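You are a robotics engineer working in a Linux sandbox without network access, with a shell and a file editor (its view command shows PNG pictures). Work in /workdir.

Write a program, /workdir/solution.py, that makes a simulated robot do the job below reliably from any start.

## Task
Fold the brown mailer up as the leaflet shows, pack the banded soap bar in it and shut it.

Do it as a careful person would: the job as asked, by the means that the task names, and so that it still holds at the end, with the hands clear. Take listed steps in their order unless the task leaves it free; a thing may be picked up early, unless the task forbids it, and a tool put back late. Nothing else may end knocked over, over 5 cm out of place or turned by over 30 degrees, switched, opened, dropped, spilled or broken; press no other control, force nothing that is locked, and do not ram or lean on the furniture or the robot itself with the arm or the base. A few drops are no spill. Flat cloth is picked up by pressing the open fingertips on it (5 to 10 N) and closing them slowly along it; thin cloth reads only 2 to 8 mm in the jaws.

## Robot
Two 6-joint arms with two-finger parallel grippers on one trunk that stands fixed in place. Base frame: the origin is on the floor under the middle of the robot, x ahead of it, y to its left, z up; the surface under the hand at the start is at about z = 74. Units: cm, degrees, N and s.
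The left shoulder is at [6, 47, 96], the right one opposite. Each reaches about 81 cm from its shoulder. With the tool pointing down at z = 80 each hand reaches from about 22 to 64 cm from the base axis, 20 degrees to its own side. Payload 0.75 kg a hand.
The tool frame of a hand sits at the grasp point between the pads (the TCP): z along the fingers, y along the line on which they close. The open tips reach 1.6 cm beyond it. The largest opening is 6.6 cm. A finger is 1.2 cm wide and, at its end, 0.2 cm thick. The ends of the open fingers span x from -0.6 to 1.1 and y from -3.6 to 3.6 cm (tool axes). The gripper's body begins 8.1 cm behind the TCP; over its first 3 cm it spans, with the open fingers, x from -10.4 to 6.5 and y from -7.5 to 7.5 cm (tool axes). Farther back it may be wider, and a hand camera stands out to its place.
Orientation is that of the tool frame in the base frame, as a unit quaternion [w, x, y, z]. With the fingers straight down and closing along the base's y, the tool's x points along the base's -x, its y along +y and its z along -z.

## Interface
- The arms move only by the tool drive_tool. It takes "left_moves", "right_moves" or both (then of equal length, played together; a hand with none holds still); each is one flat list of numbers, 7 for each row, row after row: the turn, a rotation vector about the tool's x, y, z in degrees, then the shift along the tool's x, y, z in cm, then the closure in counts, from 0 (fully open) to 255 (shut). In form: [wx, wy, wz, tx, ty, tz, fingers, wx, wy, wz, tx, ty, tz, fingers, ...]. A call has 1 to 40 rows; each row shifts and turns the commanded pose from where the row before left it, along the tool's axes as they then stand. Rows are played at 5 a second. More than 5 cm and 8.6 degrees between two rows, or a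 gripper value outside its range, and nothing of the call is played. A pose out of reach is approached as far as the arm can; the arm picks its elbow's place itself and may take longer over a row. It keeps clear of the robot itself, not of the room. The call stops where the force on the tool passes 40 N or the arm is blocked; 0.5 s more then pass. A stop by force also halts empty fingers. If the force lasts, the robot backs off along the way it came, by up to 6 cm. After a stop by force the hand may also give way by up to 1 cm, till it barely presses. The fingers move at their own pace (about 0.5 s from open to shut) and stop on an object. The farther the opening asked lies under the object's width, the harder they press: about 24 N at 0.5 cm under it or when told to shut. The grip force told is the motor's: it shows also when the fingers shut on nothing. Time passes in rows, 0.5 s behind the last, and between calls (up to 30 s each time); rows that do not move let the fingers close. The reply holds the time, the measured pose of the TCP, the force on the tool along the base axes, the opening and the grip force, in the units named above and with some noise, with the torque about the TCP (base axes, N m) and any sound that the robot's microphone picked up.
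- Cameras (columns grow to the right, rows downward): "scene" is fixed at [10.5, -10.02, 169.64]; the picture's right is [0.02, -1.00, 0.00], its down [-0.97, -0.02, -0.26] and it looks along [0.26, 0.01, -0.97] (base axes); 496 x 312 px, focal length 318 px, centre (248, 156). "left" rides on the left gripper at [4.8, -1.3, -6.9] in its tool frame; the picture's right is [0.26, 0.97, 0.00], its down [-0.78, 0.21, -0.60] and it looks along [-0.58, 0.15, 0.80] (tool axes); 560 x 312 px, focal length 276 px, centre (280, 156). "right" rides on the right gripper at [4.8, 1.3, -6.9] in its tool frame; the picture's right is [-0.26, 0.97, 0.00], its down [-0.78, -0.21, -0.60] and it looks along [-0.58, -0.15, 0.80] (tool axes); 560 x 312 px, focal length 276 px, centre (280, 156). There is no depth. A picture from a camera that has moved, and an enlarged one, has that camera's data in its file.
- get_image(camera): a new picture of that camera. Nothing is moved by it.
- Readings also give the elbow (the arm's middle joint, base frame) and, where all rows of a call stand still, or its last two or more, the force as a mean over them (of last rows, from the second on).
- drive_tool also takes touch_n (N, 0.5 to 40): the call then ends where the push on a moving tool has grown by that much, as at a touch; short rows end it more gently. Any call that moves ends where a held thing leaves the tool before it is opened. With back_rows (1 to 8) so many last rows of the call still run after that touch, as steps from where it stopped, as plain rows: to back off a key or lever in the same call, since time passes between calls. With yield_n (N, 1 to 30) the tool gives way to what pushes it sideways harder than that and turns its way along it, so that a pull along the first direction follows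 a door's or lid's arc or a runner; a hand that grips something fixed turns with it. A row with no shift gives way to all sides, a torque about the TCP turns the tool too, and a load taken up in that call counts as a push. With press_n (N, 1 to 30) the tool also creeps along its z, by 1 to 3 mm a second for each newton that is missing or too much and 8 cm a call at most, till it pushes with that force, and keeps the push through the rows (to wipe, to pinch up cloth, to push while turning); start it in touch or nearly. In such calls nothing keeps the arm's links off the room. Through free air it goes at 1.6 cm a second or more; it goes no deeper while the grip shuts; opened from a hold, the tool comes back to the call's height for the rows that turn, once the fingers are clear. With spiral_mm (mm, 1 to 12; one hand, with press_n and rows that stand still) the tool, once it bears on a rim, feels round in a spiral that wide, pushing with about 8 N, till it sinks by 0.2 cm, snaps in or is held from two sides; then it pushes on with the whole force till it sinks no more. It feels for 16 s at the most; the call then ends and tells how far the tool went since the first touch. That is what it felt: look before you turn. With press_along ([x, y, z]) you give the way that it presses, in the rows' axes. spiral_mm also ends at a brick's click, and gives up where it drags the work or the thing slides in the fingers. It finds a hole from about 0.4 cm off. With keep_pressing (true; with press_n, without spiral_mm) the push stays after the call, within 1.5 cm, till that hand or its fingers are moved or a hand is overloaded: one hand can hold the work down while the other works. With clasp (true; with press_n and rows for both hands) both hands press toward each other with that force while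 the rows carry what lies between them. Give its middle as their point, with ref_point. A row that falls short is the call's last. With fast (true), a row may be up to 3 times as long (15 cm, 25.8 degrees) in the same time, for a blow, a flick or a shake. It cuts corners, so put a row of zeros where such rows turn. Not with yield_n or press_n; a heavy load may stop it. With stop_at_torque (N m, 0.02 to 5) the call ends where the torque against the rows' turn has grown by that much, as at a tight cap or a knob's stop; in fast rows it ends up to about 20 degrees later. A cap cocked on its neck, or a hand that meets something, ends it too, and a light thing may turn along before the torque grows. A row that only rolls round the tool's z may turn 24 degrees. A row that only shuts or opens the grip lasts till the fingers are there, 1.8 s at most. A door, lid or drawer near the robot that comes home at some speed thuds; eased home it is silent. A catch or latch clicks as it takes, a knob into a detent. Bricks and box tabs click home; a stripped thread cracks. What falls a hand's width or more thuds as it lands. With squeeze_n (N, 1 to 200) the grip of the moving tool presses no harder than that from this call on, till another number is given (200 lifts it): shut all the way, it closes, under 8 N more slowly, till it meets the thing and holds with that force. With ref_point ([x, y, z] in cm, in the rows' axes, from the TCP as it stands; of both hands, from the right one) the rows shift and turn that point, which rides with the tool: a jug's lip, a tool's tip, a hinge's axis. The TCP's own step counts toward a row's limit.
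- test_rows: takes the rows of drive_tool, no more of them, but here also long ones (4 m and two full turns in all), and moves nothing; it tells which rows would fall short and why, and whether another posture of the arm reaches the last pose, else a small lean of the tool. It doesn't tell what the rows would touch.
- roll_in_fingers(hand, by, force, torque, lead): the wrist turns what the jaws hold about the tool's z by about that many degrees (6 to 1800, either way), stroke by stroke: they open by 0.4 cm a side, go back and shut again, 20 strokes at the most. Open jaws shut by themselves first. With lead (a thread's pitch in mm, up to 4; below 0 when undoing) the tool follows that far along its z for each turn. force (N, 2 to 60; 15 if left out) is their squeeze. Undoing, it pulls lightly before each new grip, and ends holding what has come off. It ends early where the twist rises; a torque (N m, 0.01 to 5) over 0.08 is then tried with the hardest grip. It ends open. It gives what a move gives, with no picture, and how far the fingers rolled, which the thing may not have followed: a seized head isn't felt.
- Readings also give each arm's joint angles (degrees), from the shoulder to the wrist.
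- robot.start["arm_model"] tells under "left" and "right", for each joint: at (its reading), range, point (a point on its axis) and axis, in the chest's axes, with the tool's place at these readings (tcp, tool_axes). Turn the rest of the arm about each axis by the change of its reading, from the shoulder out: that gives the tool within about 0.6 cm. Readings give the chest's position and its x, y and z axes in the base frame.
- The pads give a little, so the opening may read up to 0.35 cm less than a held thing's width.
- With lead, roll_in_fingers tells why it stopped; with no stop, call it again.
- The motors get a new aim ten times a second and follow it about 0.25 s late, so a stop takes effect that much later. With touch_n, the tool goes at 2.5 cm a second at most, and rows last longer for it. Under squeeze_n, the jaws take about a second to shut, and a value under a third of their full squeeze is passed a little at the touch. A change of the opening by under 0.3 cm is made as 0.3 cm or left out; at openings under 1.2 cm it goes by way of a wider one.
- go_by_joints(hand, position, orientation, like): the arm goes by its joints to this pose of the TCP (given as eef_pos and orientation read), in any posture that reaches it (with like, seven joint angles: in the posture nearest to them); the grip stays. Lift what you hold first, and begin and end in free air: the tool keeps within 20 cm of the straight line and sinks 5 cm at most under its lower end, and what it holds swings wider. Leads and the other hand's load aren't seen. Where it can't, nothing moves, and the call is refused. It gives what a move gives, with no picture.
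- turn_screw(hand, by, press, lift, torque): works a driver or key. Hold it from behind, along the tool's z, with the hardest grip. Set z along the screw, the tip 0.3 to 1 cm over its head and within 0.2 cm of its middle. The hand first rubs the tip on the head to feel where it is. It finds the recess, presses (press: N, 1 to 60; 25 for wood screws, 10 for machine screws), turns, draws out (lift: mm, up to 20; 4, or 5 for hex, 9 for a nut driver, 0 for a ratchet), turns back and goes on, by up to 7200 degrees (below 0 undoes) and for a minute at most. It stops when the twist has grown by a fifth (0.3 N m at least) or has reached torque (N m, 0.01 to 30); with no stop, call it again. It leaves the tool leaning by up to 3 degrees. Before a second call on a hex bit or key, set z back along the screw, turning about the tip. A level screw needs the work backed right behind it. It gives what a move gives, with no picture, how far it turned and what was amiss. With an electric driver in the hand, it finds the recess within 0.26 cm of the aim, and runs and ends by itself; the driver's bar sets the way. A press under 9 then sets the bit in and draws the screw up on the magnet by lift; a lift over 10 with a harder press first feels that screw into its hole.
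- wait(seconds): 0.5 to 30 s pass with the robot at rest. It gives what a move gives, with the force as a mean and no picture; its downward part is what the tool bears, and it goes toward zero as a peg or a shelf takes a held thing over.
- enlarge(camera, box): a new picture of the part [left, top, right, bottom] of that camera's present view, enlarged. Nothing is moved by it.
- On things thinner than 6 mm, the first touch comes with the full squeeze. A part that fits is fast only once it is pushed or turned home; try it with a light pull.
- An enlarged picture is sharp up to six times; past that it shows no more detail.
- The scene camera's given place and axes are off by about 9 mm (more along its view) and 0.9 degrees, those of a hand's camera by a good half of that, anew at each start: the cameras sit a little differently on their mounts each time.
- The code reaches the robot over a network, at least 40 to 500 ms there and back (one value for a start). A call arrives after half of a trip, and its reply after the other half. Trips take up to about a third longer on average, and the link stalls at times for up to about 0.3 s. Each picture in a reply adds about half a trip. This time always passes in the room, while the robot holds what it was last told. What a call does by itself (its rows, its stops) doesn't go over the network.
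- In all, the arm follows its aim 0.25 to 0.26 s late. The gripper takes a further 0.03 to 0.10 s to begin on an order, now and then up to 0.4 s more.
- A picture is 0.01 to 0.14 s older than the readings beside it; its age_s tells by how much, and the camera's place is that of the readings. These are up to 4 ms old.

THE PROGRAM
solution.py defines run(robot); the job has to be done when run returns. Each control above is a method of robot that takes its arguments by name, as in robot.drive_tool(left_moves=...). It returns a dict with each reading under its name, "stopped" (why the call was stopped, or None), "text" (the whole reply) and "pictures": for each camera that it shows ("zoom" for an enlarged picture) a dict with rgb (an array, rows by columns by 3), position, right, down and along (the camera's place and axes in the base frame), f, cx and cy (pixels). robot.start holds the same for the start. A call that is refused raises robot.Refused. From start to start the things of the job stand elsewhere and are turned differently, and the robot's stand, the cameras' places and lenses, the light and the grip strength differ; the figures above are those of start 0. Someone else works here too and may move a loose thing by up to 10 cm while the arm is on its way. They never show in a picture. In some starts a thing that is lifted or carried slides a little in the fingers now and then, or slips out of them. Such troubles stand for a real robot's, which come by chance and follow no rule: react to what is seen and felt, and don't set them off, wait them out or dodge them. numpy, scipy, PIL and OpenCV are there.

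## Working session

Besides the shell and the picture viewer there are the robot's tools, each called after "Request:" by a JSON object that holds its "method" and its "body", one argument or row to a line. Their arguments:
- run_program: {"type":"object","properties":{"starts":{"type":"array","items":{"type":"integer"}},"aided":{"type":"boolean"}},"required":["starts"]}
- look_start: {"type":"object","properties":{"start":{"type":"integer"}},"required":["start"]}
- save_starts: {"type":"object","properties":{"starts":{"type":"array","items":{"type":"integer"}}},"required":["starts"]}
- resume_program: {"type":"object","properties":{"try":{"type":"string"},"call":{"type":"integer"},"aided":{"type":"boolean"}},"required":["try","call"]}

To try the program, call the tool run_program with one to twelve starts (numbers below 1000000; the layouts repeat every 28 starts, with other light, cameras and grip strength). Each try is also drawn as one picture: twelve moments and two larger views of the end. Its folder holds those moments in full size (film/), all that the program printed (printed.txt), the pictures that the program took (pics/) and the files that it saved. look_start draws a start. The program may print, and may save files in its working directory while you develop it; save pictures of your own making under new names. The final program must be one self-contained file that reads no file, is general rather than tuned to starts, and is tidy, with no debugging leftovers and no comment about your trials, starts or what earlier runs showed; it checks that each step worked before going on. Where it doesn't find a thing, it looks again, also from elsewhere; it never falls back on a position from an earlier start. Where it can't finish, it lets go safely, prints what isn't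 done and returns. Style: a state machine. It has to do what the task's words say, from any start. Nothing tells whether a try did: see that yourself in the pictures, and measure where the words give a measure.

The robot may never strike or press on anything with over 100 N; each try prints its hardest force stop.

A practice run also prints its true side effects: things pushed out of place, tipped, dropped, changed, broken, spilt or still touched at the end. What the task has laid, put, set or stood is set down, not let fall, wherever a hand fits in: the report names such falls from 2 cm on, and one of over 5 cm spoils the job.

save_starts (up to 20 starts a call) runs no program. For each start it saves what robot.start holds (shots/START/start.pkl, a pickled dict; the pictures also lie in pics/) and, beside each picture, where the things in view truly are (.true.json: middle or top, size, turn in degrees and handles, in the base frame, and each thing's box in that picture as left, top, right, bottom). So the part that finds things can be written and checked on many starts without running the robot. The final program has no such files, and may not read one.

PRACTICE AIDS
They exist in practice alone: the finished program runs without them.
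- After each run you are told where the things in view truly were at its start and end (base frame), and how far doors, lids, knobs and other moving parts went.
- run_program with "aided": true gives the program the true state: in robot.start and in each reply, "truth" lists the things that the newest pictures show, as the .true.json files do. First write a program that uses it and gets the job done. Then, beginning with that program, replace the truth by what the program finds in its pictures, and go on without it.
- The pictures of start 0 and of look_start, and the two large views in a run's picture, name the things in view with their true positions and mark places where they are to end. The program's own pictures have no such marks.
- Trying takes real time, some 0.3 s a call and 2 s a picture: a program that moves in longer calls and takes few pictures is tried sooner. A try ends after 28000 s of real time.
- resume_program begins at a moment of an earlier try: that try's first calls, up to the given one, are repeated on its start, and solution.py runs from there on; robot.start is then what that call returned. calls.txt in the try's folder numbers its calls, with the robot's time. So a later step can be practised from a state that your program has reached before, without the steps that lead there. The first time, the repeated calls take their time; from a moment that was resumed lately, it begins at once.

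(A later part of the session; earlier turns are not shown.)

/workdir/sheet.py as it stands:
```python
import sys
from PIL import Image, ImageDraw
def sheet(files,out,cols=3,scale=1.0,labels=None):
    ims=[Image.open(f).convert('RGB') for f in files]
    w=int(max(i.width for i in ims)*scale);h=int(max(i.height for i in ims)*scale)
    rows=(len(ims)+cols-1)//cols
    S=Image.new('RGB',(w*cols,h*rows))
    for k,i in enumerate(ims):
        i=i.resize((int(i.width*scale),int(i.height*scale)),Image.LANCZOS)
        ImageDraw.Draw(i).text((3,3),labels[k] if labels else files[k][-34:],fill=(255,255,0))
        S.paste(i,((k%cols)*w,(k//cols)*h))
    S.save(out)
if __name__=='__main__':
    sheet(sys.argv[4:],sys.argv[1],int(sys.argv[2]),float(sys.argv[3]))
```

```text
truly, parts that move: brown mailer front wall turns from 90 (shut) to 0 (open) degrees: 0 at the start, 0 to 140.3 on the way, 89.1 at the end; brown mailer right lid wing turns from 90 (shut) to 0 (open) degrees: 0 at the start, 0 to 168 on the way, 93.8 at the end; brown mailer left front ear turns from 90 (shut) to 0 (open) degrees: -0 at the start, -11.6 to 148.3 on the way, 89.4 at the end; brown mailer right back ear turns from 90 (shut) to 0 (open) degrees: 0 at the start, -31.7 to 140.8 on the way, 89.5 at the end; brown mailer left outer wall turns from 90 (shut) to 0 (open) degrees: -0 at the start, -0 to 90.5 on the way, 89.6 at the end; brown mailer left wall top turns from 90 (shut) to 0 (open) degrees: -0 at the start, -0 to 97.9 on the way, 81.2 at the end; brown mailer right front ear turns from 90 (shut) to 0 (open) degrees: -0 at the start, -11.6 to 145.1 on the way, 89.4 at the end; brown mailer right inner wall turns from 90 (shut) to 0 (open) degrees: -0 at the start, -0 to 111.1 on the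 way, 98.6 at the end
the soap bar is packed and the mailer is shut

start 223: the program ran to its end; ended at 1320 s after 570 calls; force stops 0; side effects: none; picture: runs/131_start223/film.png
truly, at the start (base frame, cm): brown mailer middle [39.6, 7.7, 74.1], turned -55.0 degrees; banded soap bar middle [64.4, -12.1, 75.5], turned -128.0 degrees; brown mailer inside top [40.0, 7.9, 74.3], turned -55.0 degrees; brown mailer right front ear middle [39.4, -5.6, 74.1], turned to -0.0 degrees (shut 90.0, open 0.0); brown mailer left outer wall middle [33.0, 17.2, 74.1], turned to -0.0 degrees (shut 90.0, open 0.0); brown mailer left front ear middle [27.1, 12.1, 74.1], turned to -0.0 degrees (shut 90.0, open 0.0); brown mailer left wall top middle [31.2, 19.7, 74.1], turned to -0.0 degrees (shut 90.0, open 0.0); brown mailer left inner wall middle [29.5, 22.2, 74.1], turned to -0.0 degrees (shut 90.0, open 0.0); brown mailer front wall middle [33.2, 3.2, 74.1], turned to 0.0 degrees (shut 90.0, open 0.0); brown mailer left back ear middle [39.9, 20.9, 74.1], turned to 0.0 degrees (shut 90.0, open 0.0); brown mailer back wall middle [46.1, 12.2, 74.1], turned to -0.0 degrees (shut 90.0, open 0.0); brown mailer right wall top middle [48.0, -4.4, 74.1], turned to -0.0 degrees (shut 90.0, open 0.0); brown mailer right outer wall middle [46.2, -1.8, 74.1], turned to -0.0 degrees (shut 90.0, open 0.0); brown mailer right inner wall middle [49.7, -6.8, 74.1], turned to -0.0 degrees (shut 90.0, open 0.0); brown mailer left lid wing middle [47.0, 24.6, 74.1], turned to 0.0 degrees (shut 90.0, open 0.0); brown mailer lid middle [52.5, 16.6, 74.1], turned to -0.0 degrees (shut 90.0, open 0.0)
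truly, at the end (base frame, cm): brown mailer right wall top middle [34.2, -0.7, 79.7], turned to 80.5 degrees (shut 90.0, open 0.0); brown mailer left wall top middle [37.8, 15.9, 79.7], turned to 81.2 degrees (shut 90.0, open 0.0); brown mailer left outer wall middle [37.9, 16.2, 76.9], turned to 89.6 degrees (shut 90.0, open 0.0); brown mailer right outer wall middle [34.1, -1.1, 76.9], turned to 89.6 degrees (shut 90.0, open 0.0); brown mailer left inner wall middle [37.8, 15.5, 77.1], turned to 98.0 degrees (shut 90.0, open 0.0); brown mailer right inner wall middle [34.3, -0.4, 77.1], turned to 98.6 degrees (shut 90.0, open 0.0); brown mailer right lid wing middle [34.4, 0.1, 77.4], turned to 91.6 degrees (shut 90.0, open 0.0); brown mailer lid middle [36.0, 7.6, 79.4], turned to 91.3 degrees (shut 90.0, open 0.0); brown mailer back wall middle [41.0, 6.5, 76.9], turned to 91.4 degrees (shut 90.0, open 0.0); brown mailer front wall middle [30.9, 8.7, 76.9], turned to 89.1 degrees (shut 90.0, open 0.0); guest soap middle [65.8, -21.4, 76.7], turned -40.0 degrees; guest soap middle [70.6, -17.1, 76.7], turned -47.0 degrees; mailer leaflet middle [77.7, 34.8, 87.3], turned -49.0 degrees; guest soap middle [74.8, -12.9, 76.7], turned -43.0 degrees
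truly, parts that move: brown mailer right front ear turns from 90 (shut) to 0 (open) degrees: -0 at the start, -8.2 to 146.6 on the way, 89.4 at the end; brown mailer left outer wall turns from 90 (shut) to 0 (open) degrees: -0 at the start, -0 to 90.5 on the way, 89.6 at the end; brown mailer left front ear turns from 90 (shut) to 0 (open) degrees: -0 at the start, -8.2 to 147.6 on the way, 89.4 at the end; brown mailer left wall top turns from 90 (shut) to 0 (open) degrees: -0 at the start, -0 to 97.7 on the way, 81.2 at the end; brown mailer left inner wall turns from 90 (shut) to 0 (open) degrees: -0 at the start, -0 to 110.4 on the way, 98 at the end; brown mailer front wall turns from 90 (shut) to 0 (open) degrees: 0 at the start, 0 to 138.6 on the way, 89.1 at the end; brown mailer left back ear turns from 90 (shut) to 0 (open) degrees: 0 at the start, -27.8 to 139.9 on the way, 89.5 at the end; brown mailer back wall turns from 90 (shut) to 0 (open) degrees: -0 at the start, -0 to 148.2 on the way, 91.4 at the end
the soap bar is packed and the mailer is shut
```

```bash
cd /workdir && python3 - <<'E'
import glob,sys
sys.path.insert(0,'/workdir')
from sheet import sheet
fs=[]
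for s in range(212,224):
    z=sorted(glob.glob(f'/workdir/runs/131_start{s}/pics/*zoom.png'))
    fs.append(z[-7])
sheet(fs,'/tmp/s2.png',4,0.6)
z=sorted(glob.glob('/workdir/runs/131_start218/pics/*zoom.png'))
print(len(z),[f[-12:-9] for f in z])
sheet(z[3:19],'/tmp/s.png',4,0.6)
E
```

```text
56 ['002', '033', '064', '065', '070', '075', '083', '098', '108', '122', '129', '143', '149', '164', '171', '185', '190', '203', '210', '240', '247', '262', '267', '295', '301', '322', '327', '346', '354', '365', '373', '381', '386', '414', '419', '439', '446', '464', '470', '485', '486', '505', '511', '519', '526', '543', '549', '568', '574', '592', '598', '615', '620', '636', '642', '665']
```

View /tmp/s2.png

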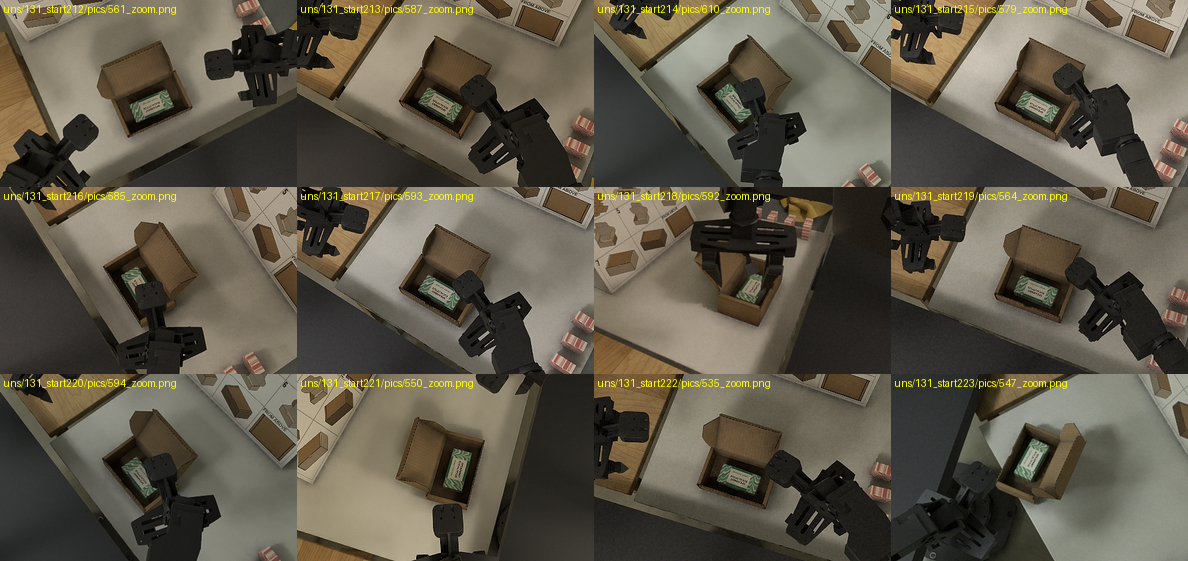

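View /tmp/s.png

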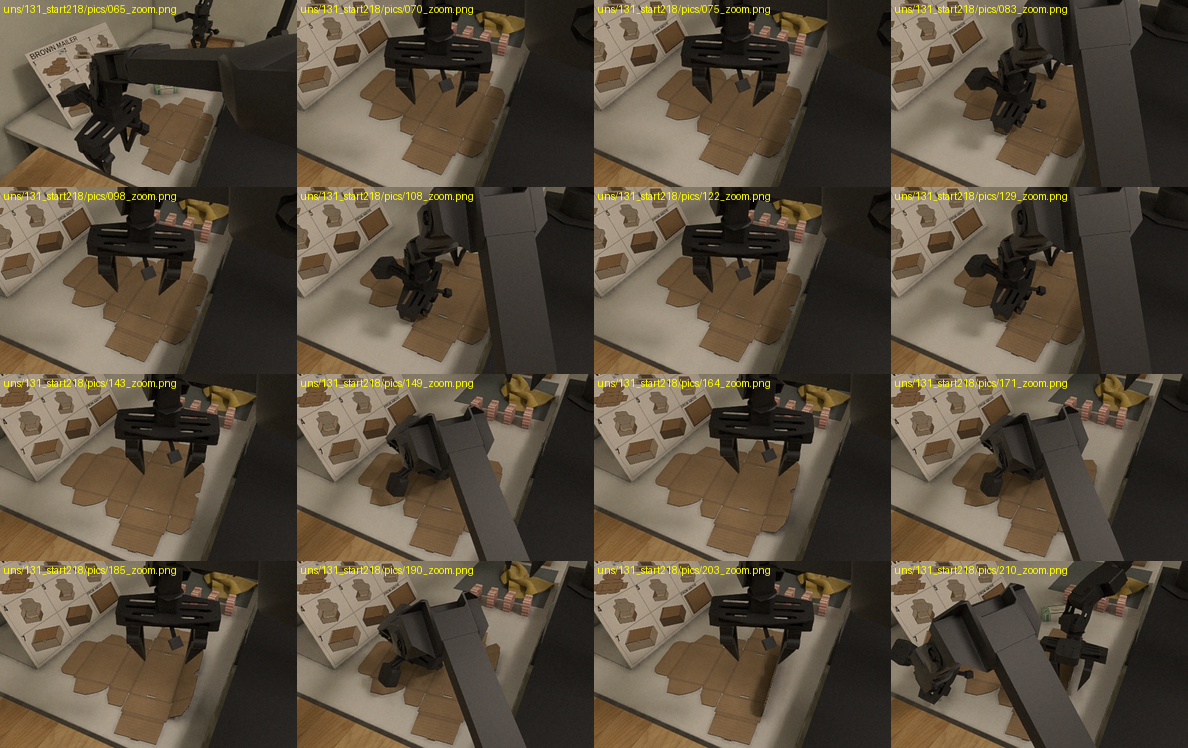

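```bash
cd /workdir && python3 - <<'E'
import glob,sys
sys.path.insert(0,'/workdir')
from sheet import sheet
p='/workdir/runs/131_start218/pics/'
z=sorted(glob.glob(p+'*.png'))
sel=[f for f in z if 363<=int(f.split('/')[-1][:3])<=386]
print([f.split('/')[-1] for f in sel])
sheet(sel,'/tmp/s.png',3,0.7)
z=sorted(glob.glob('/workdir/runs/131_start214/pics/*zoom.png'))
print([f[-12:-9] for f in z])
E
grep -n go_by runs/131_start214/calls.txt | head -20; grep -n go_by runs/131_start218/calls.txt | head -20
```

```text
['363_left.png', '364_right.png', '365_zoom.png', '371_left.png', '372_right.png', '373_zoom.png', '379_left.png', '380_right.png', '381_zoom.png', '384_left.png', '385_right.png', '386_zoom.png']
['002', '033', '063', '064', '069', '074', '083', '096', '108', '126', '138', '153', '165', '178', '195', '229', '240', '255', '259', '266', '280', '290', '323', '328', '351', '357', '374', '384', '410', '420', '437', '443', '462', '471', '487', '488', '501', '506', '515', '524', '543', '549', '568', '573', '589', '594', '610', '617', '626', '634', '649', '658', '679']
235:235 455.4 s go_by_joints
236:236 456.2 s go_by_joints
73:73 141.2 s go_by_joints
74:74 142.2 s go_by_joints
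94:94 173.9 s go_by_joints
95:95 174.9 s go_by_joints
313:313 705.2 s go_by_joints
314:314 706.2 s go_by_joints
```

View /tmp/s.png

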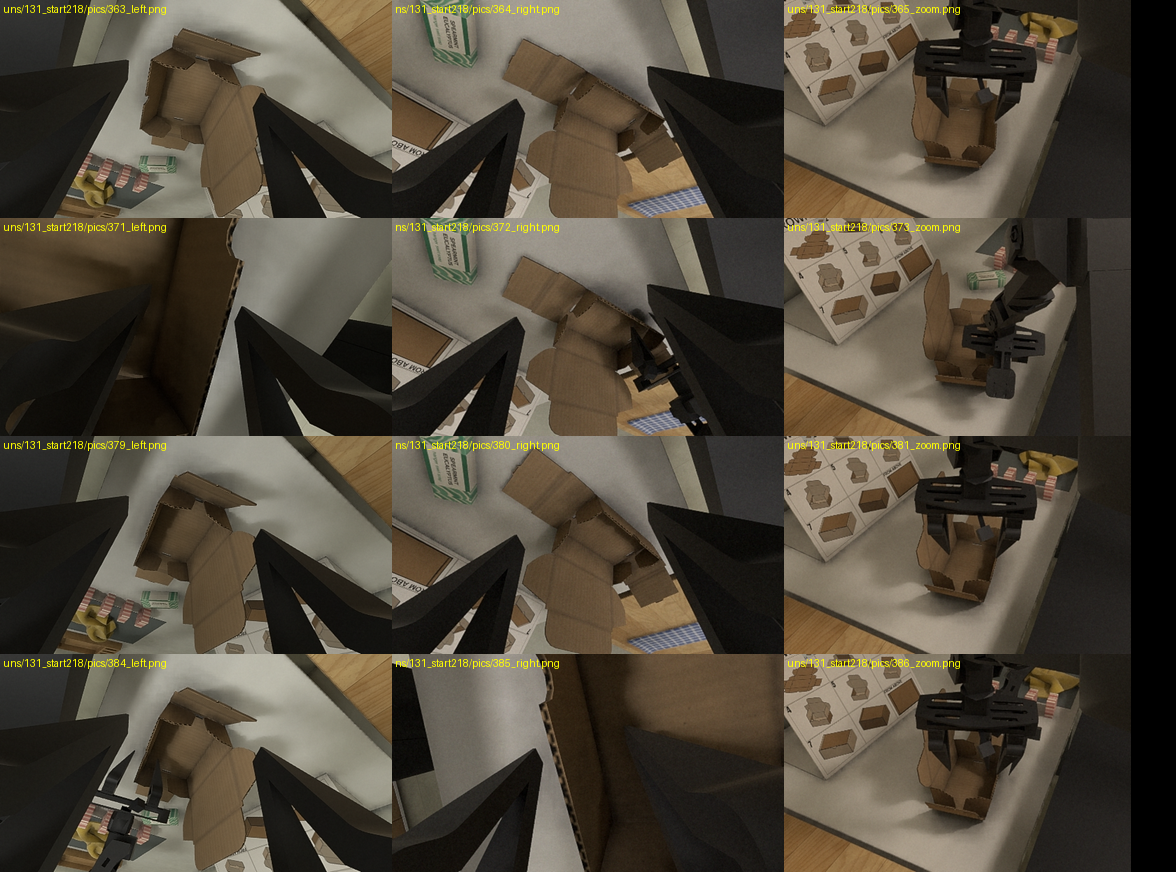

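```bash
cd /workdir && cat dev/see.py
```

```text
# ---------------------------------------------------------------- seeing

class Top(namedtuple("Top", "angle near left")):
    """The work top: how it is turned to the robot, and how far along its own axes its near and left edges lie."""

    def point(self, depth, across):
        return rz(self.angle) @ vec(self.near + depth, self.left - across, TABLE)

    def depth(self, point):
        return (point @ rz(self.angle))[0] - self.near

    def holds(self, points, width):
        """Which points lie in the working area, which begins at the near left corner."""
        u, v, _ = np.moveaxis(points @ rz(self.angle), -1, 0)
        return (self.near < u) & (u < self.near + 45) & (self.left - width < v) & (v < self.left)


def camera_pose(picture):
    """Place and axes (right, down, along) of a camera as its picture gives them."""
    axes = np.column_stack([picture[key] for key in ("right", "down", "along")])
    return vec(*picture["position"]), Rotation.from_matrix(axes).as_matrix()


def nudged(pose, change):
    """A pose shifted along (cm) and turned about (degrees) its own axes."""
    p, R = pose
    return p + R @ change[:3], R @ turn(change[3:])


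def chained(first, second):
    return first[0] + first[1] @ second[0], first[1] @ second[1]


def between(first, second):
    """The second pose in the frame of the first."""
    return first[1].T @ (second[0] - first[0]), first[1].T @ second[1]


class View:
    """A picture, the pose that it was taken from, and what its colours say. Brown beside the work top is no card."""

    def __init__(self, picture, pose, top=None):
        self.pose, self.top, self.f, self.middle = pose, top, picture["f"], vec(picture["cx"], picture["cy"])
        rgb = cv2.GaussianBlur(picture["rgb"].astype(np.float32), (0, 0), 0.8)
        unclipped = rgb[rgb.max(2) < 250]
        white = np.median(unclipped[unclipped[:, 2] >= np.percentile(unclipped[:, 2], 85)], axis=0)
        red, green, blue = np.moveaxis(rgb / white + 0.02, 2, 0)
        warmth, tint, light = np.log(red / blue), np.log(green / np.sqrt(red * blue)), (red + green + blue) / 3
        self.brown, self.light = red - blue, light
        self.card = ((warmth > 0.25) & (np.abs(tint) < 0.2)).astype(np.float32)
        self.bare = ((self.card == 0) & (light > 0.4)).astype(np.float32)
        self.green = (np.log(green / red) > 0.14) & (tint > 0.07) & (light > 0.2)
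        rows, columns = np.indices(light.shape) + 0.5
        self.evidence = self.card * (top.holds(self.ground(np.dstack([columns, rows])), 59) if top else 1) - self.bare

    def project(self, points, pose=None):
        p, R = pose or self.pose
        q = (points - p) @ R
        return self.middle + self.f * q[..., :2] / np.maximum(q[..., 2:], 1.0)

    def ground(self, pixels, height=TABLE):
        """Where the rays through these pixels meet a level plane."""
        p, R = self.pose
        rays = (pixels - self.middle) / self.f @ R[:, :2].T + R[:, 2]
        return p + rays * (height - p[2]) / np.minimum(rays[..., 2:], -1e-3)

    @staticmethod
    def sample(image, pixels):
        return ndimage.map_coordinates(image, [pixels[..., 1] - 0.5, pixels[..., 0] - 0.5], order=1)

    def plan(self, image, angle, along, across):
        """An image laid out on a grid of the table's plane, the grid turned by `angle`."""
        u, v = np.meshgrid(along, across, indexing="ij")
        return self.sample(image, self.project(np.dstack([u, v, np.full(u.shape, TABLE)]) @ rz(angle).T))

    def mask(self, box):
        """The pixels that the mailer covers."""
        mask = np.zeros(self.card.shape, np.uint8)
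        for corners in box.faces():
            cv2.fillPoly(mask, [np.clip((self.project(corners) - 0.5) * 16, -1e5, 1e5).astype(np.int32)], 1, shift=4)
        return mask

    def contour(self, box):
        """Points on the mailer's outline in this view: their panels, spots, pixels and outward normals."""
        low, high, ahead, out = (self.project(box.points(RIM_PANEL, RIM_SPOT + step))
                                 for step in (0, CARD * UP, 0.1 * cross(UP, RIM_OUT), 0.1 * RIM_OUT))
        normals = (ahead - low)[:, ::-1] * (1, -1)
        normals *= (np.sign((normals * (out - low)).sum(1)) / (np.linalg.norm(normals, axis=1) + 1e-9))[:, None]
        upper = (((high - low) * normals).sum(1) > 0)[:, None]
        pixels, mask = np.where(upper, high, low), self.mask(box).astype(np.float32)
        keep = ((pixels > 4) & (pixels < vec(*mask.shape[::-1]) - 4)).all(1) & (np.linalg.norm(ahead - low, axis=1) > 0.1)
        for step in (2.0, 4.0):
            keep &= self.sample(mask, pixels + step * normals) < 0.3
        return RIM_PANEL[keep], (RIM_SPOT + upper * CARD * UP)[keep], pixels[keep], normals[keep]

    def edges(self, pixels, normals, reach):
        """How far along each normal, within `reach` pixels, card gives way to bare ground (nan: nowhere)."""
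        steps = np.arange(-2 * int(reach) - 6, 2 * int(reach) + 7) / 2
        line = pixels[:, None] + normals[:, None] * steps[:, None]
        brown, card, bare = (self.sample(image, line) for image in (self.brown, self.card, self.bare))
        fall = np.maximum(brown[:, 4:-8] - brown[:, 8:-4], 0)
        steps = steps[6:-6]
        merit = fall * card[:, :-12] * bare[:, 12:] * (1 - 0.4 * np.abs(steps) / reach)
        best = merit.argmax(1)
        weights = np.maximum(fall - 0.5 * fall[np.arange(len(best)), best, None], 0) * (np.abs(steps - steps[best, None]) < 1.2)
        return np.where(merit.max(1) > 0.03, weights @ steps / (weights.sum(1) + 1e-9), np.nan)

    def scale(self, box):
        """Pixels to the cm at the mailer."""
        return self.f / np.linalg.norm(box.centre - self.pose[0])


def search(box, views, reach, swing, step=1.0):
    """The mailer moved, by up to `reach` cm and `swing` degrees, to where its outline suits the views best."""
    offsets = np.arange(-reach, reach + 1e-6, step)
    shifts = np.array([(x, y, 0) for x in offsets for y in offsets])
    yaws = np.arange(-swing, swing + 1e-6, 4 * step)
    scores = np.zeros((len(yaws), len(shifts)))
    for view in views:
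        panels, spots, pixels, normals = (column[::3] for column in view.contour(box))
        points = box.points(panels, spots)
        depths = (points - view.pose[0]) @ view.pose[1][:, 2]
        outward = normals @ view.pose[1][:, :2].T * (depths / view.f * view.scale(box) * 0.7 * step)[:, None]
        for i, yaw in enumerate(yaws):
            for sign in (1, -1):
                moved = (points - sign * outward - box.centre) @ rz(yaw).T + box.centre
                scores[i] += sign * view.sample(view.evidence, view.project(moved + shifts[:, None])).sum(1)
    i, k = np.unravel_index(scores.argmax(), scores.shape)
    return Mailer(*(box.place + (*shifts[k, :2], yaws[i])), box.folds)


def align(views, build, leeway, reaches=(1.2, 0.9, 0.6, 0.4, 0.3, 0.3)):
    """Fit the mailer's outline to the views.

    `build` makes a mailer and the views' poses from numbers that stray from zero by about `leeway`.
    Gives the best numbers, and how many points of the outline were met of how many that were in sight."""
    leeway, x = np.asarray(leeway, float), np.zeros(len(leeway))
    for reach in reaches:
        box, poses = build(x)
        matches, seen = [], 0
        for view, pose in zip(views, poses):
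            view.pose = pose
            panels, spots, pixels, normals = view.contour(box)
            offsets = view.edges(pixels, normals, max(reach * view.scale(box), 2))
            found = np.isfinite(offsets)
            seen += (found | (view.sample(np.abs(view.evidence), pixels + 3 * normals) > 0.5)).sum()
            matches.append((panels[found], spots[found], (pixels + normals * offsets[:, None])[found], normals[found] / view.scale(box)))

        def misses(numbers):
            trial, trial_poses = build(numbers)
            return np.concatenate([((view.project(trial.points(panels, spots), pose) - pixels) * normals).sum(1)
                                   for view, pose, (panels, spots, pixels, normals) in zip(views, trial_poses, matches)])
        miss = misses(x)
        slopes = np.column_stack([(misses(x + step) - miss) * 100 for step in np.diag(leeway / 100)])
        change = np.zeros(len(x))
        for _ in range(4):
            weights = 1 / ((0.25 * reach + 0.1) ** 2 * (1 + ((miss + slopes @ change) / (0.25 * reach)) ** 2))
            change = -np.linalg.solve(slopes.T * weights @ slopes + np.eye(len(x)), slopes.T * weights @ miss + x / leeway)
        x = x + change * leeway
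    for view, pose in zip(views, build(x)[1]):
        view.pose = pose
    return x, int((np.abs(miss + slopes @ change) < 0.15).sum()), int(seen)


def locate_camera(view, box):
    """Correct a view's pose by the flat blank; tells whether the blank was seen well enough for that."""
    seeming = search(box, [view], 6, 12)
    back = rz(box.yaw - seeming.yaw)
    guess = box.centre + back @ (view.pose[0] - seeming.centre), back @ view.pose[1]
    _, met, seen = align([view], lambda x: (box, [nudged(guess, x)]), [1.5] * 3 + [3] * 3, (2.0, 1.6, 1.2, 1.2, 0.9, 0.6, 0.4, 0.3, 0.2, 0.2))
    return met > max(50, 0.7 * seen)


def follow(box, views, panels=()):
    """The mailer's place and the folds of these panels as the views have them, and the share of its outline that fits."""
    poses, count = [view.pose for view in views], 3 + len(panels)

    def build(x):
        folds = {**box.folds, **{panel: box.folds[panel] + change for panel, change in zip(panels, x[3:])}}
        return Mailer(*(box.place + x[:3]), folds), [nudged(pose, vec(0, 0, 0, *x[count + 3 * i:][:3])) for i, pose in enumerate(poses)]
    x, met, seen = align(views, build, [2, 2, 5] + [8] * len(panels) + [0.15] * 3 * len(views))
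    for view, pose in zip(views, poses):
        view.pose = pose
    return build(x)[0], met / max(seen, 60)


def likeliest(box, views, choices):
    """Of these sets of folds, the one with which the mailer covers the most card and the least bare ground."""
    def merit(folds):
        trial = Mailer(*box.place, {**box.folds, **folds})
        covered = sum(view.evidence[view.mask(trial) > 0].sum() / view.scale(box) ** 2 for view in views)
        return covered - 0.02 * sum(abs(angle - box.folds[panel]) for panel, angle in folds.items())
    return max(choices, key=merit)


def possible_folds(part):
    """The ways in which a panel, a whole side wall, or the lid with its tuck flap may stand."""
    if part == "closure":
        tucked = [(lid, np.interp(lid, (60, 72, 91), (113, 101, 88))) for lid in np.arange(61.0, 92, 5)]
        return [{"lid": lid, "tuck": tuck} for lid, tuck in tucked + [(lid, 70.0) for lid in np.arange(-60.0, 86, 5)]]
    if part in HANDS:
        loose = [(outer, curl / 2, curl / 2) for outer in range(0, 75, 10) for curl in range(0, 130, 30)]
        return [*(side_folds(part, *angles) for angles in loose), locked_folds(part)]
    low, high = {"lid": (-65, 95), "tuck": (0, 130)}.get(part, (-25, 115) if " " in part else (0, 110))
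    return [{part: float(angle)} for angle in range(low, high + 1, 5)]


def track(box, views, parts=(), reach=12, swing=24):
    """Find the mailer again, these parts newly folded; gives it and the share of its outline that fits."""
    for step in (1.0, 0.5):
        box = search(box, views, reach, swing, step)
        for part in parts:
            if not box.locked(part):
                box.folds.update(likeliest(box, views, possible_folds(part)))
        free = [panel for panel, angle in box.folds.items() if abs(angle) > 2 and not box.locked(panel)]
        box, fit = follow(box, views, free)
        reach, swing = 1.0, 2.0
    return box, fit


def find_top(scene, views):
    """The work top ends where the scene turns dark, and on its left where a wooden table begins."""
    depths, widths, steps = np.arange(12, 36, 0.5), np.arange(-15, 42, 0.25), {}
    for angle in range(-45, 46, 15):
        light = scene.plan(scene.light, angle, depths, np.arange(-70, 25))
        steps[angle] = ((light[3:] > 0.55) & (light[:-3] < 0.72 * light[3:])).sum(1)
    angle = max(steps, key=lambda angle: steps[angle].max())
    near, ends = depths[np.argmax(steps[angle] > 0.8 * steps[angle].max())] + 1.0, 0
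    for view in views:
        bare, wood = (view.plan(image, angle, near + np.arange(3, 38), widths) > 0.5 for image in (view.bare, view.card))
        ends += (bare[:, :-24] & bare[:, 2:-22] & ~bare[:, 6:-18] & wood[:, 14:-10] & wood[:, 24:]).sum(0)
    if ends.max() < 12:
        raise Trouble("the work top's edges are not in sight")
    return Top(angle, near, widths[ends.argmax()] + 1.0)


SOAP = vec(10.5, 5.1, 3.0)
CUBE = np.array([(x, y, z) for x in (-0.5, 0.5) for y in (-0.5, 0.5) for z in (0, 1)])
Soap = namedtuple("Soap", "centre yaw size miss")


def find_soap(views):
    """Fit the soap bar, lying on any of its faces, to the green in the views; None if there is none."""
    blobs = []
    for view in views:
        count, labels, stats, _ = cv2.connectedComponentsWithStats(cv2.morphologyEx(view.green.astype(np.uint8), cv2.MORPH_OPEN, np.ones((2, 2))))
        rows, columns = np.nonzero((labels > 0) & (stats[labels, cv2.CC_STAT_AREA] > 12))
        pixels = np.column_stack([columns, rows]) + 0.5
        spots = view.ground(pixels, TABLE + 2.5)
        near = view.top.holds(spots + rz(view.top.angle) @ (5, 0, 0), 72)
        if near.sum() > 40:
            near &= np.linalg.norm(spots - np.median(spots[near], axis=0), axis=1) < 11
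            blobs.append((view, pixels[near], spots[near]))
    if not blobs:
        return None
    ways = np.array([(cos(a), sin(a)) for a in range(0, 360, 15)]).T
    spots = max((spots for *_, spots in blobs), key=len)
    (x, y), (first, second), heading = cv2.minAreaRect(spots[:, :2].astype(np.float32))

    def misses(place, size):
        corners = CUBE * size @ rz(place[2]).T + (*place[:2], TABLE)
        beyond = [((view.project(corners) @ ways).max(0) - (pixels @ ways).max(0) - 1) * np.linalg.norm(corners[0] - view.pose[0]) / view.f
                  for view, pixels, _ in blobs]
        return np.concatenate(beyond) - 0.2
    fits = [(least_squares(misses, (x, y, heading + 90 * (second > first)), args=(size,), loss="soft_l1", f_scale=0.15), size)
            for size in (SOAP, SOAP[[0, 2, 1]], SOAP[[1, 2, 0]])]
    fit, size = min(fits, key=lambda pair: pair[0].cost * pair[1][2])
    return Soap(vec(*fit.x[:2], TABLE), (fit.x[2] + 90) % 180 - 90, size, np.median(np.abs(fit.fun)))


def soap_in_place(soap, view):
    """Whether the green that a close view shows lies where the soap bar was found."""
    corners = CUBE * (soap.size + (2.0, 1.0, 0.2)) @ rz(soap.yaw).T + soap.centre
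    outline = cv2.fillConvexPoly(np.zeros(view.green.shape, np.uint8), cv2.convexHull(view.project(corners).astype(np.int32)), 1)
    pixels = np.argwhere(view.green)
    near = pixels[np.linalg.norm(view.ground(pixels[:, ::-1] + 0.5) - soap.centre, axis=1) < 16]
    return outline[tuple(near.T)].sum() > max(1500, 0.97 * len(near))


def soap_inside(box, views):
    """Whether the soap bar is seen lying in the tray."""
    spots = np.concatenate([view.ground(np.argwhere(view.green)[:, ::-1] + 0.5, TABLE + CARD + SOAP[2]) for view in views])
    spots = np.abs((spots - box.centre) @ rz(box.yaw))
    near, within = (spots[:, :2] < (16, 20)).all(1).sum(), (spots[:, :2] < (5.0, 8.0)).all(1).sum()
    return within > max(80, 0.9 * near)


# How the hands are held to look at the mailer: (lean, bearing, roll)
WATCH, LOW = (10, 70, 70), (36, 88, 88)
STANCES = ((15, 55, 0), (25, 55, -60), (50, 90, -150), (50, 120, -30), (35, 90, 0), (50, 120, 0), (35, 90, 30),
           (25, 90, 150), (35, 20, -150), (35, 0, 150), (25, 0, 120))
# How far an arm may be off its readings: joints (degrees), base (cm), camera mount (cm, degrees)
ARM_LEEWAY = vec(0.7, 0.4, 0.6, 2.5, 2.5, 1.5, 0.8, 0.3, 0.15, 0.5, 0.5, 0.5, 0.6, 0.6, 0.6)


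class Eyes:
    """The three cameras, and where they truly are."""

    def __init__(self, robot, hands):
        self.robot, self.hands = robot, hands
        pictures = robot.start["pictures"]
        self.given = {name: between(hands[name].pose(), camera_pose(pictures[name])) for name in HANDS}
        self.mounts = dict(self.given)
        self.scene, self.top = View(pictures["scene"], camera_pose(pictures["scene"])), None

    def hand_view(self, name):
        arm, picture = self.hands[name], self.robot.get_image(camera=name)["pictures"][name]
        arm.q = arm.solve(*chained(camera_pose(picture), between(self.given[name], (np.zeros(3), np.eye(3)))), arm.q)
        return View(picture, chained(arm.pose(), self.mounts[name]), self.top)

    def scene_view(self, middle, radius):
        """The scene camera's view, enlarged to what lies within `radius` of a point."""
        size = vec(*self.scene.card.shape[::-1])
        half = np.minimum(size / size[1] * radius * self.scene.f / np.linalg.norm(middle - self.scene.pose[0]), size / 2)
        centre = np.clip(self.scene.project(middle), half, size - half)
        reply = self.robot.enlarge(camera="scene", box=[int(round(v)) for v in (*(centre - half), *(centre + half))])
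        return View(reply["pictures"]["zoom"], self.scene.pose, self.top)

    def views(self, box):
        return [*map(self.hand_view, HANDS), self.scene_view(box.point(3, 0, 4), 24)]

    def stance(self, name, stance, target, distance):
        """Aim of an open hand whose camera has the target a little above its fingertips."""
        R, (offset, axes) = slanted(name, *stance), self.given[name]
        return Aim(target - R @ (distance * axes @ unit((0, -0.2, 1)) + offset), R, OPEN, at=(0, 0, 0))

    def sightings(self, name, box):
        """Joint readings and views of a hand that looks at the flat blank from all round."""
        arm, found = self.hands[name], []
        target = np.clip(box.point(3, 0, 0), (30, -15, 0), (45, 15, TABLE))
        outward = (target - arm.points[1]) * (1, 1, 0)
        target -= unit(outward) * max(np.linalg.norm(outward) - 63, 0)
        for stance in STANCES:
            self.hands.travel({name: self.stance(name, stance, target, 24)})
            view = self.hand_view(name)
            found.append((arm.q, view))
        return found

    def calibrate(self, box, sightings):
        """Learn from the sightings how the arms are off, roughly at first and then closely; gives the blank."""
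        for least in (3, 7):
            poses = {name: [(q, view.pose) for q, view in sightings[name] if locate_camera(view, box)] for name in HANDS}
            box = self.adjust(box, poses, least)
            for name in HANDS:
                for q, view in sightings[name]:
                    view.pose = chained(self.hands[name].pose(q), self.mounts[name])
        return box

    def adjust(self, box, poses, least):
        """Fit both arms and the blank's place to joint readings and true camera poses, leaving out those that disagree."""
        def unpack(x):
            return Mailer(*(box.place + 3 * x[:3])), dict(zip(HANDS, x[3:].reshape(2, -1) * ARM_LEEWAY))

        def misses(x):
            blank, arms = unpack(x)
            rows = []
            for name, errors in arms.items():
                for q, pose in poses[name]:
                    p, R = self.hands[name].chain(q + errors[:6])[:2]
                    p, R = chained((p + errors[6:9], R), nudged(self.given[name], errors[9:]))
                    true_p, true_R = chained((blank.centre, rz(blank.yaw)), between((box.centre, rz(box.yaw)), pose))
                    rows.append([*(p - true_p + 18 * (R - true_R)[:, 2]), *(0.3 * rotvec(R @ true_R.T))])
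            return np.array(rows)
        x = np.zeros(33)
        while True:
            if min(map(len, poses.values())) < least:
                raise Trouble("the flat blank was not seen well enough")
            x = least_squares(lambda x: np.append(misses(x) / 0.1, x), x, loss="soft_l1", f_scale=2.0).x
            sizes = np.linalg.norm(misses(x)[:, :3], axis=1)
            if sizes.max() < 0.4:
                break
            name, index = [(name, i) for name in HANDS for i in range(len(poses[name]))][sizes.argmax()]
            del poses[name][index]
        blank, arms = unpack(x)
        for name, errors in arms.items():
            self.hands[name].correct(errors[:6], errors[6:9])
            self.mounts[name] = nudged(self.given[name], errors[9:])
        return blank
```

```bash
cd /workdir && cat dev/dbg.py && grep -h "confirm" runs/120_start*/out.txt | awk '{print $NF}' | sort -n | awk '{a[NR]=$1} END{print NR, a[1],a[2],a[3],a[5],a[10],a[int(NR/2)]}'; grep -h confirm runs/120_start*/out.txt | head -5
```

```text
# ---------------------------------------------------------------- development aids
import pickle, time, base64, zlib, traceback
from PIL import Image
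import copyreg; copyreg.pickle(Top,lambda t:(tuple,(tuple(t),)))
np.set_printoptions(precision=2,suppress=True,linewidth=200,legacy='1.25')
NAMES={'front wall':'front','back wall':'back','lid':'lid','tuck flap':'tuck'}
for _s in HANDS: NAMES.update({f'{_s} outer wall':f'{_s} outer',f'{_s} wall top':f'{_s} top',f'{_s} inner wall':f'{_s} inner',f'{_s} lid wing':f'{_s} wing',f'{_s} front ear':f'{_s} front ear',f'{_s} back ear':f'{_s} back ear'})
def short(k): return k if ' ' not in k else k[0].upper()+''.join(w[0] for w in k.split()[1:])
OUT=open('out.txt','w')
_take0=Hands.take
def _take(h,reply):
    _take0(h,reply); x={k:v for k,v in reply.items() if (not k.startswith(('left','right','chest','text','truth','pictures','clock','stops so')) and v) or 'reach' in k}
    if x: print('   !!',reply['clock'],str(x)[:230],file=OUT,flush=True)
Hands.take=_take
def fl(f):
    lock={s:abs(f.get(f'{s} outer',90)-90)<3 and 76<f.get(f'{s} top',81)<90 and abs(f.get(f'{s} inner',99)-97)<8 for s in HANDS}
    return ' '.join(f'{short(k)}={v:.0f}' for k,v in sorted(f.items()) if abs(v)>2.5 and not(k.split()[0] in HANDS and 'wing' not in k and lock[k.split()[0]] and f.get(k.split()[0]+' top',0)>70))
_init=View.__init__
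def _keep(v,*a): _init(v,*a); v.raw=a
View.__init__=_keep
class Spy:
    def __init__(s,robot): s.r=robot; s.start=robot.start; s.Refused=robot.Refused; s.truth=[]
    def __getattr__(s,k):
        def call(**a):
            r=getattr(s.r,k)(**a); s.truth+=r.get('truth',[]); return r
        return call
class Dev(Job):
    """the job with the truth logged beside it"""
    def __init__(s,robot,state=None):
        robot=Spy(robot); s.n=0; s.things={}; s.frame0=None
        if state:
            s.robot=robot; d=pickle.loads(zlib.decompress(base64.b64decode(state)))
            s.hands=Hands.__new__(Hands); s.hands.robot=robot; s.hands.arms={}; s.hands.clicks=0
            for h,v in d['arms'].items():
                a=Arm.__new__(Arm); a.__dict__.update(v); a.aim=Aim(**v['aim']); s.hands.arms[h]=a
            s.box=Mailer(0,0,0); s.box.__dict__.update(d['box']); s.__dict__.update(d['job']); s.views=[]; s.confirmed=False
            e=s.eyes=Eyes.__new__(Eyes); e.__dict__.update(d['eyes'][0]); e.top=Top(*e.top); e.robot=robot; e.hands=s.hands; e.scene=View.__new__(View); e.scene.__dict__.update(d['eyes'][1]); e.scene.card=np.zeros((312,496))
            return
        Job.__init__(s,robot); robot.truth+=robot.start.get('truth',[])
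    def say(s,*a): print(*a,file=OUT,flush=True)
    def save(s,tag):
        arms={h:{**a.__dict__,'aim':{k:getattr(a.aim,k) for k in('point','R','grip','at','push')}} for h,a in s.hands.arms.items()}
        job={k:v for k,v in s.__dict__.items() if k not in('robot','hands','box','eyes','views','bring_to')}
        eyes=({k:v for k,v in s.eyes.__dict__.items() if k not in('robot','hands','scene')},{k:getattr(s.eyes.scene,k) for k in('pose','f','middle')})
        s.hands.take(s.robot.wait(seconds=0.5))
        if s.box: open(f'state_{tag}.txt','w').write(f"{s.hands.reply['clock']} "+base64.b64encode(zlib.compress(pickle.dumps(dict(eyes=eyes,arms=arms,box=s.box.__dict__,job=job)))).decode())
    def mine(s,xy,yaw):
        true,est=s.frame0; d=est[2]-true[2]; return vec(*(est[:2]+rz(d)[:2,:2]@(vec(*xy[:2])-true[:2])),yaw+d)
    def fresh(s,last=48):
        T={t['name']:t for t in s.robot.truth[-last:]}; s.things.update({t['name']:t for t in s.robot.truth}); s.robot.truth=[]
        folds={NAMES[k[13:]]:t['now'] for k,t in T.items() if k[13:] in NAMES}; m=T.get('brown mailer'); pl=None
        if m and s.frame0: pl=s.mine(m['centre'],m['yaw']+90); pl[2]=(pl[2]+90)%180-90
        return pl,folds,m and m['tilt']
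    def anchor(s):
        s.fresh(); t=s.things.get('brown mailer')
        if t: true=vec(*t['centre'][:2],(t['yaw']+180)%180-90); s.frame0=(true,s.box.place); s.say('   frame off',s.box.place-true)
    def soap(s):
        s.fresh(); t=s.things.get('banded soap bar')
        return t and s.frame0 and (s.mine(t['centre'],t['yaw']),t['centre'][2],t['tilt'])
    def seen(s,box,fit,parts):
        s.n+=1; pl,folds,tilt=s.fresh()
        pickle.dump(dict(views=[v.raw for v in s.views],expected=(s.box.place,dict(s.box.folds)),parts=parts,seen=(box.place,box.folds),true=(pl,folds)),open(f'look_{s.n:03d}.pkl','wb'))
        err={k:v-folds[k] for k,v in box.folds.items() if k in folds and abs(v-folds[k])>5}
        s.say(f'[{s.n}] look {s.hands.reply["clock"]:.0f}s',box.place.round(1),f'fit {fit:.2f}',fl(box.folds),'| off',None if pl is None else (box.place-pl).round(1),f'TILT {tilt}' if tilt else '',' '.join(f'{short(k)}{v:+.0f}' for k,v in err.items()))
    def note(s,tag,*names,force=False):
        if not s.box: return
        txt=' '.join(f'{n[0]} miss {s.hands[n].miss().round(1)} F {np.round(s.hands[n].force).astype(int)} gap {s.hands[n].gap}'+(f' q {s.hands[n].q.round().astype(int)} dq {(s.hands[n].q-s.hands[n].goal).round(1)}' if np.linalg.norm(s.hands[n].miss())>0.9 and tag!='pried' else '') for n in names)
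        if QUIET and not force: return s.say('  .',tag,txt)
        s.n+=1; v=s.eyes.scene_view(s.box.point(3,0,4),15); Image.fromarray(v.raw[0]['rgb']).save(f'v_{s.n:03d}_{tag}.png'); pl,folds,tilt=s.fresh(16)
        for cam in CAMS: Image.fromarray(s.robot.get_image(camera=cam)['pictures'][cam]['rgb']).save(f'v_{s.n:03d}_{cam}.png'); folds={**s.fresh(16)[1],**folds}
        s.say(f'  .{s.n}',tag,txt,'|',None if pl is None else (pl-s.box.place).round(1),f'TILT {tilt}' if tilt else '',fl(folds))
    carried=0
    def carry_soap(s,soap,way,**o):
        s.carried+=1
        if FAULT and FAULT[0]=='slip' and s.carried==FAULT[1]:
            a=s.hands['right'].aim; mid=a.but((way[-1].point-a.point)*FAULT[2])
            s.hands.move({'right':mid},**o); s.hands.move({'right':mid.but(grip=closure(5.8))},dwell=4); s.hands.move({'right':mid},dwell=3); way=way[-1:]; s.note('slipped',force=True)
        Job.carry_soap(s,soap,way,**o)
    def begin(s,task,tries):
        if FAULT and FAULT[0]=='shift' and not tries and list(STATES).index(task) in FAULT[1]: s.box.centre+=vec(*FAULT[2],0); s.bring_to=lambda *a,**k:s.__dict__.pop('bring_to')
        index=list(STATES).index(task)
        if s.box and not s.resumed: s.save(f'{index}'+' abcdefgh'[tries].strip())
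        s.resumed=False; s.say('==',index,task,f'(try {tries})' if tries else '')
def run(robot):
    global TRIES
    index,blob=STATE[min(STATE,key=lambda t:abs(t-robot.start['clock']))] if STATE else (FIRST,None)
    job,last,TRIES=Dev(robot,blob),LAST if LAST>=0 else index-LAST-1,MAXTRIES
    agenda=list(STATES)[index:last+1]; job.resumed=bool(STATE)
    if STATE and index in(12,): job.look('lid')
    try:
        work_through(job,agenda)
        if not agenda: job.save(f'{last+1}')
    except (Lost,Trouble,robot.Refused) as trouble:
        job.say('END',repr(trouble),traceback.format_exc()[-600:])
    job.say('RESULT',list(STATES).index(agenda[0]) if agenda else last+1,f'{job.hands.reply["clock"]:.0f}s')
240 0.62 0.69 0.73 0.75 0.76 0.91
   confirm [-0.16  0.02  0.09] 0.76
   confirm [-0.06  0.07  0.11] 0.93
   confirm [-0.    0.07  0.05] 0.95
   confirm [ 0.01 -0.09  0.14] 0.88
   confirm [-0.13 -0.13 -0.13] 0.75
```

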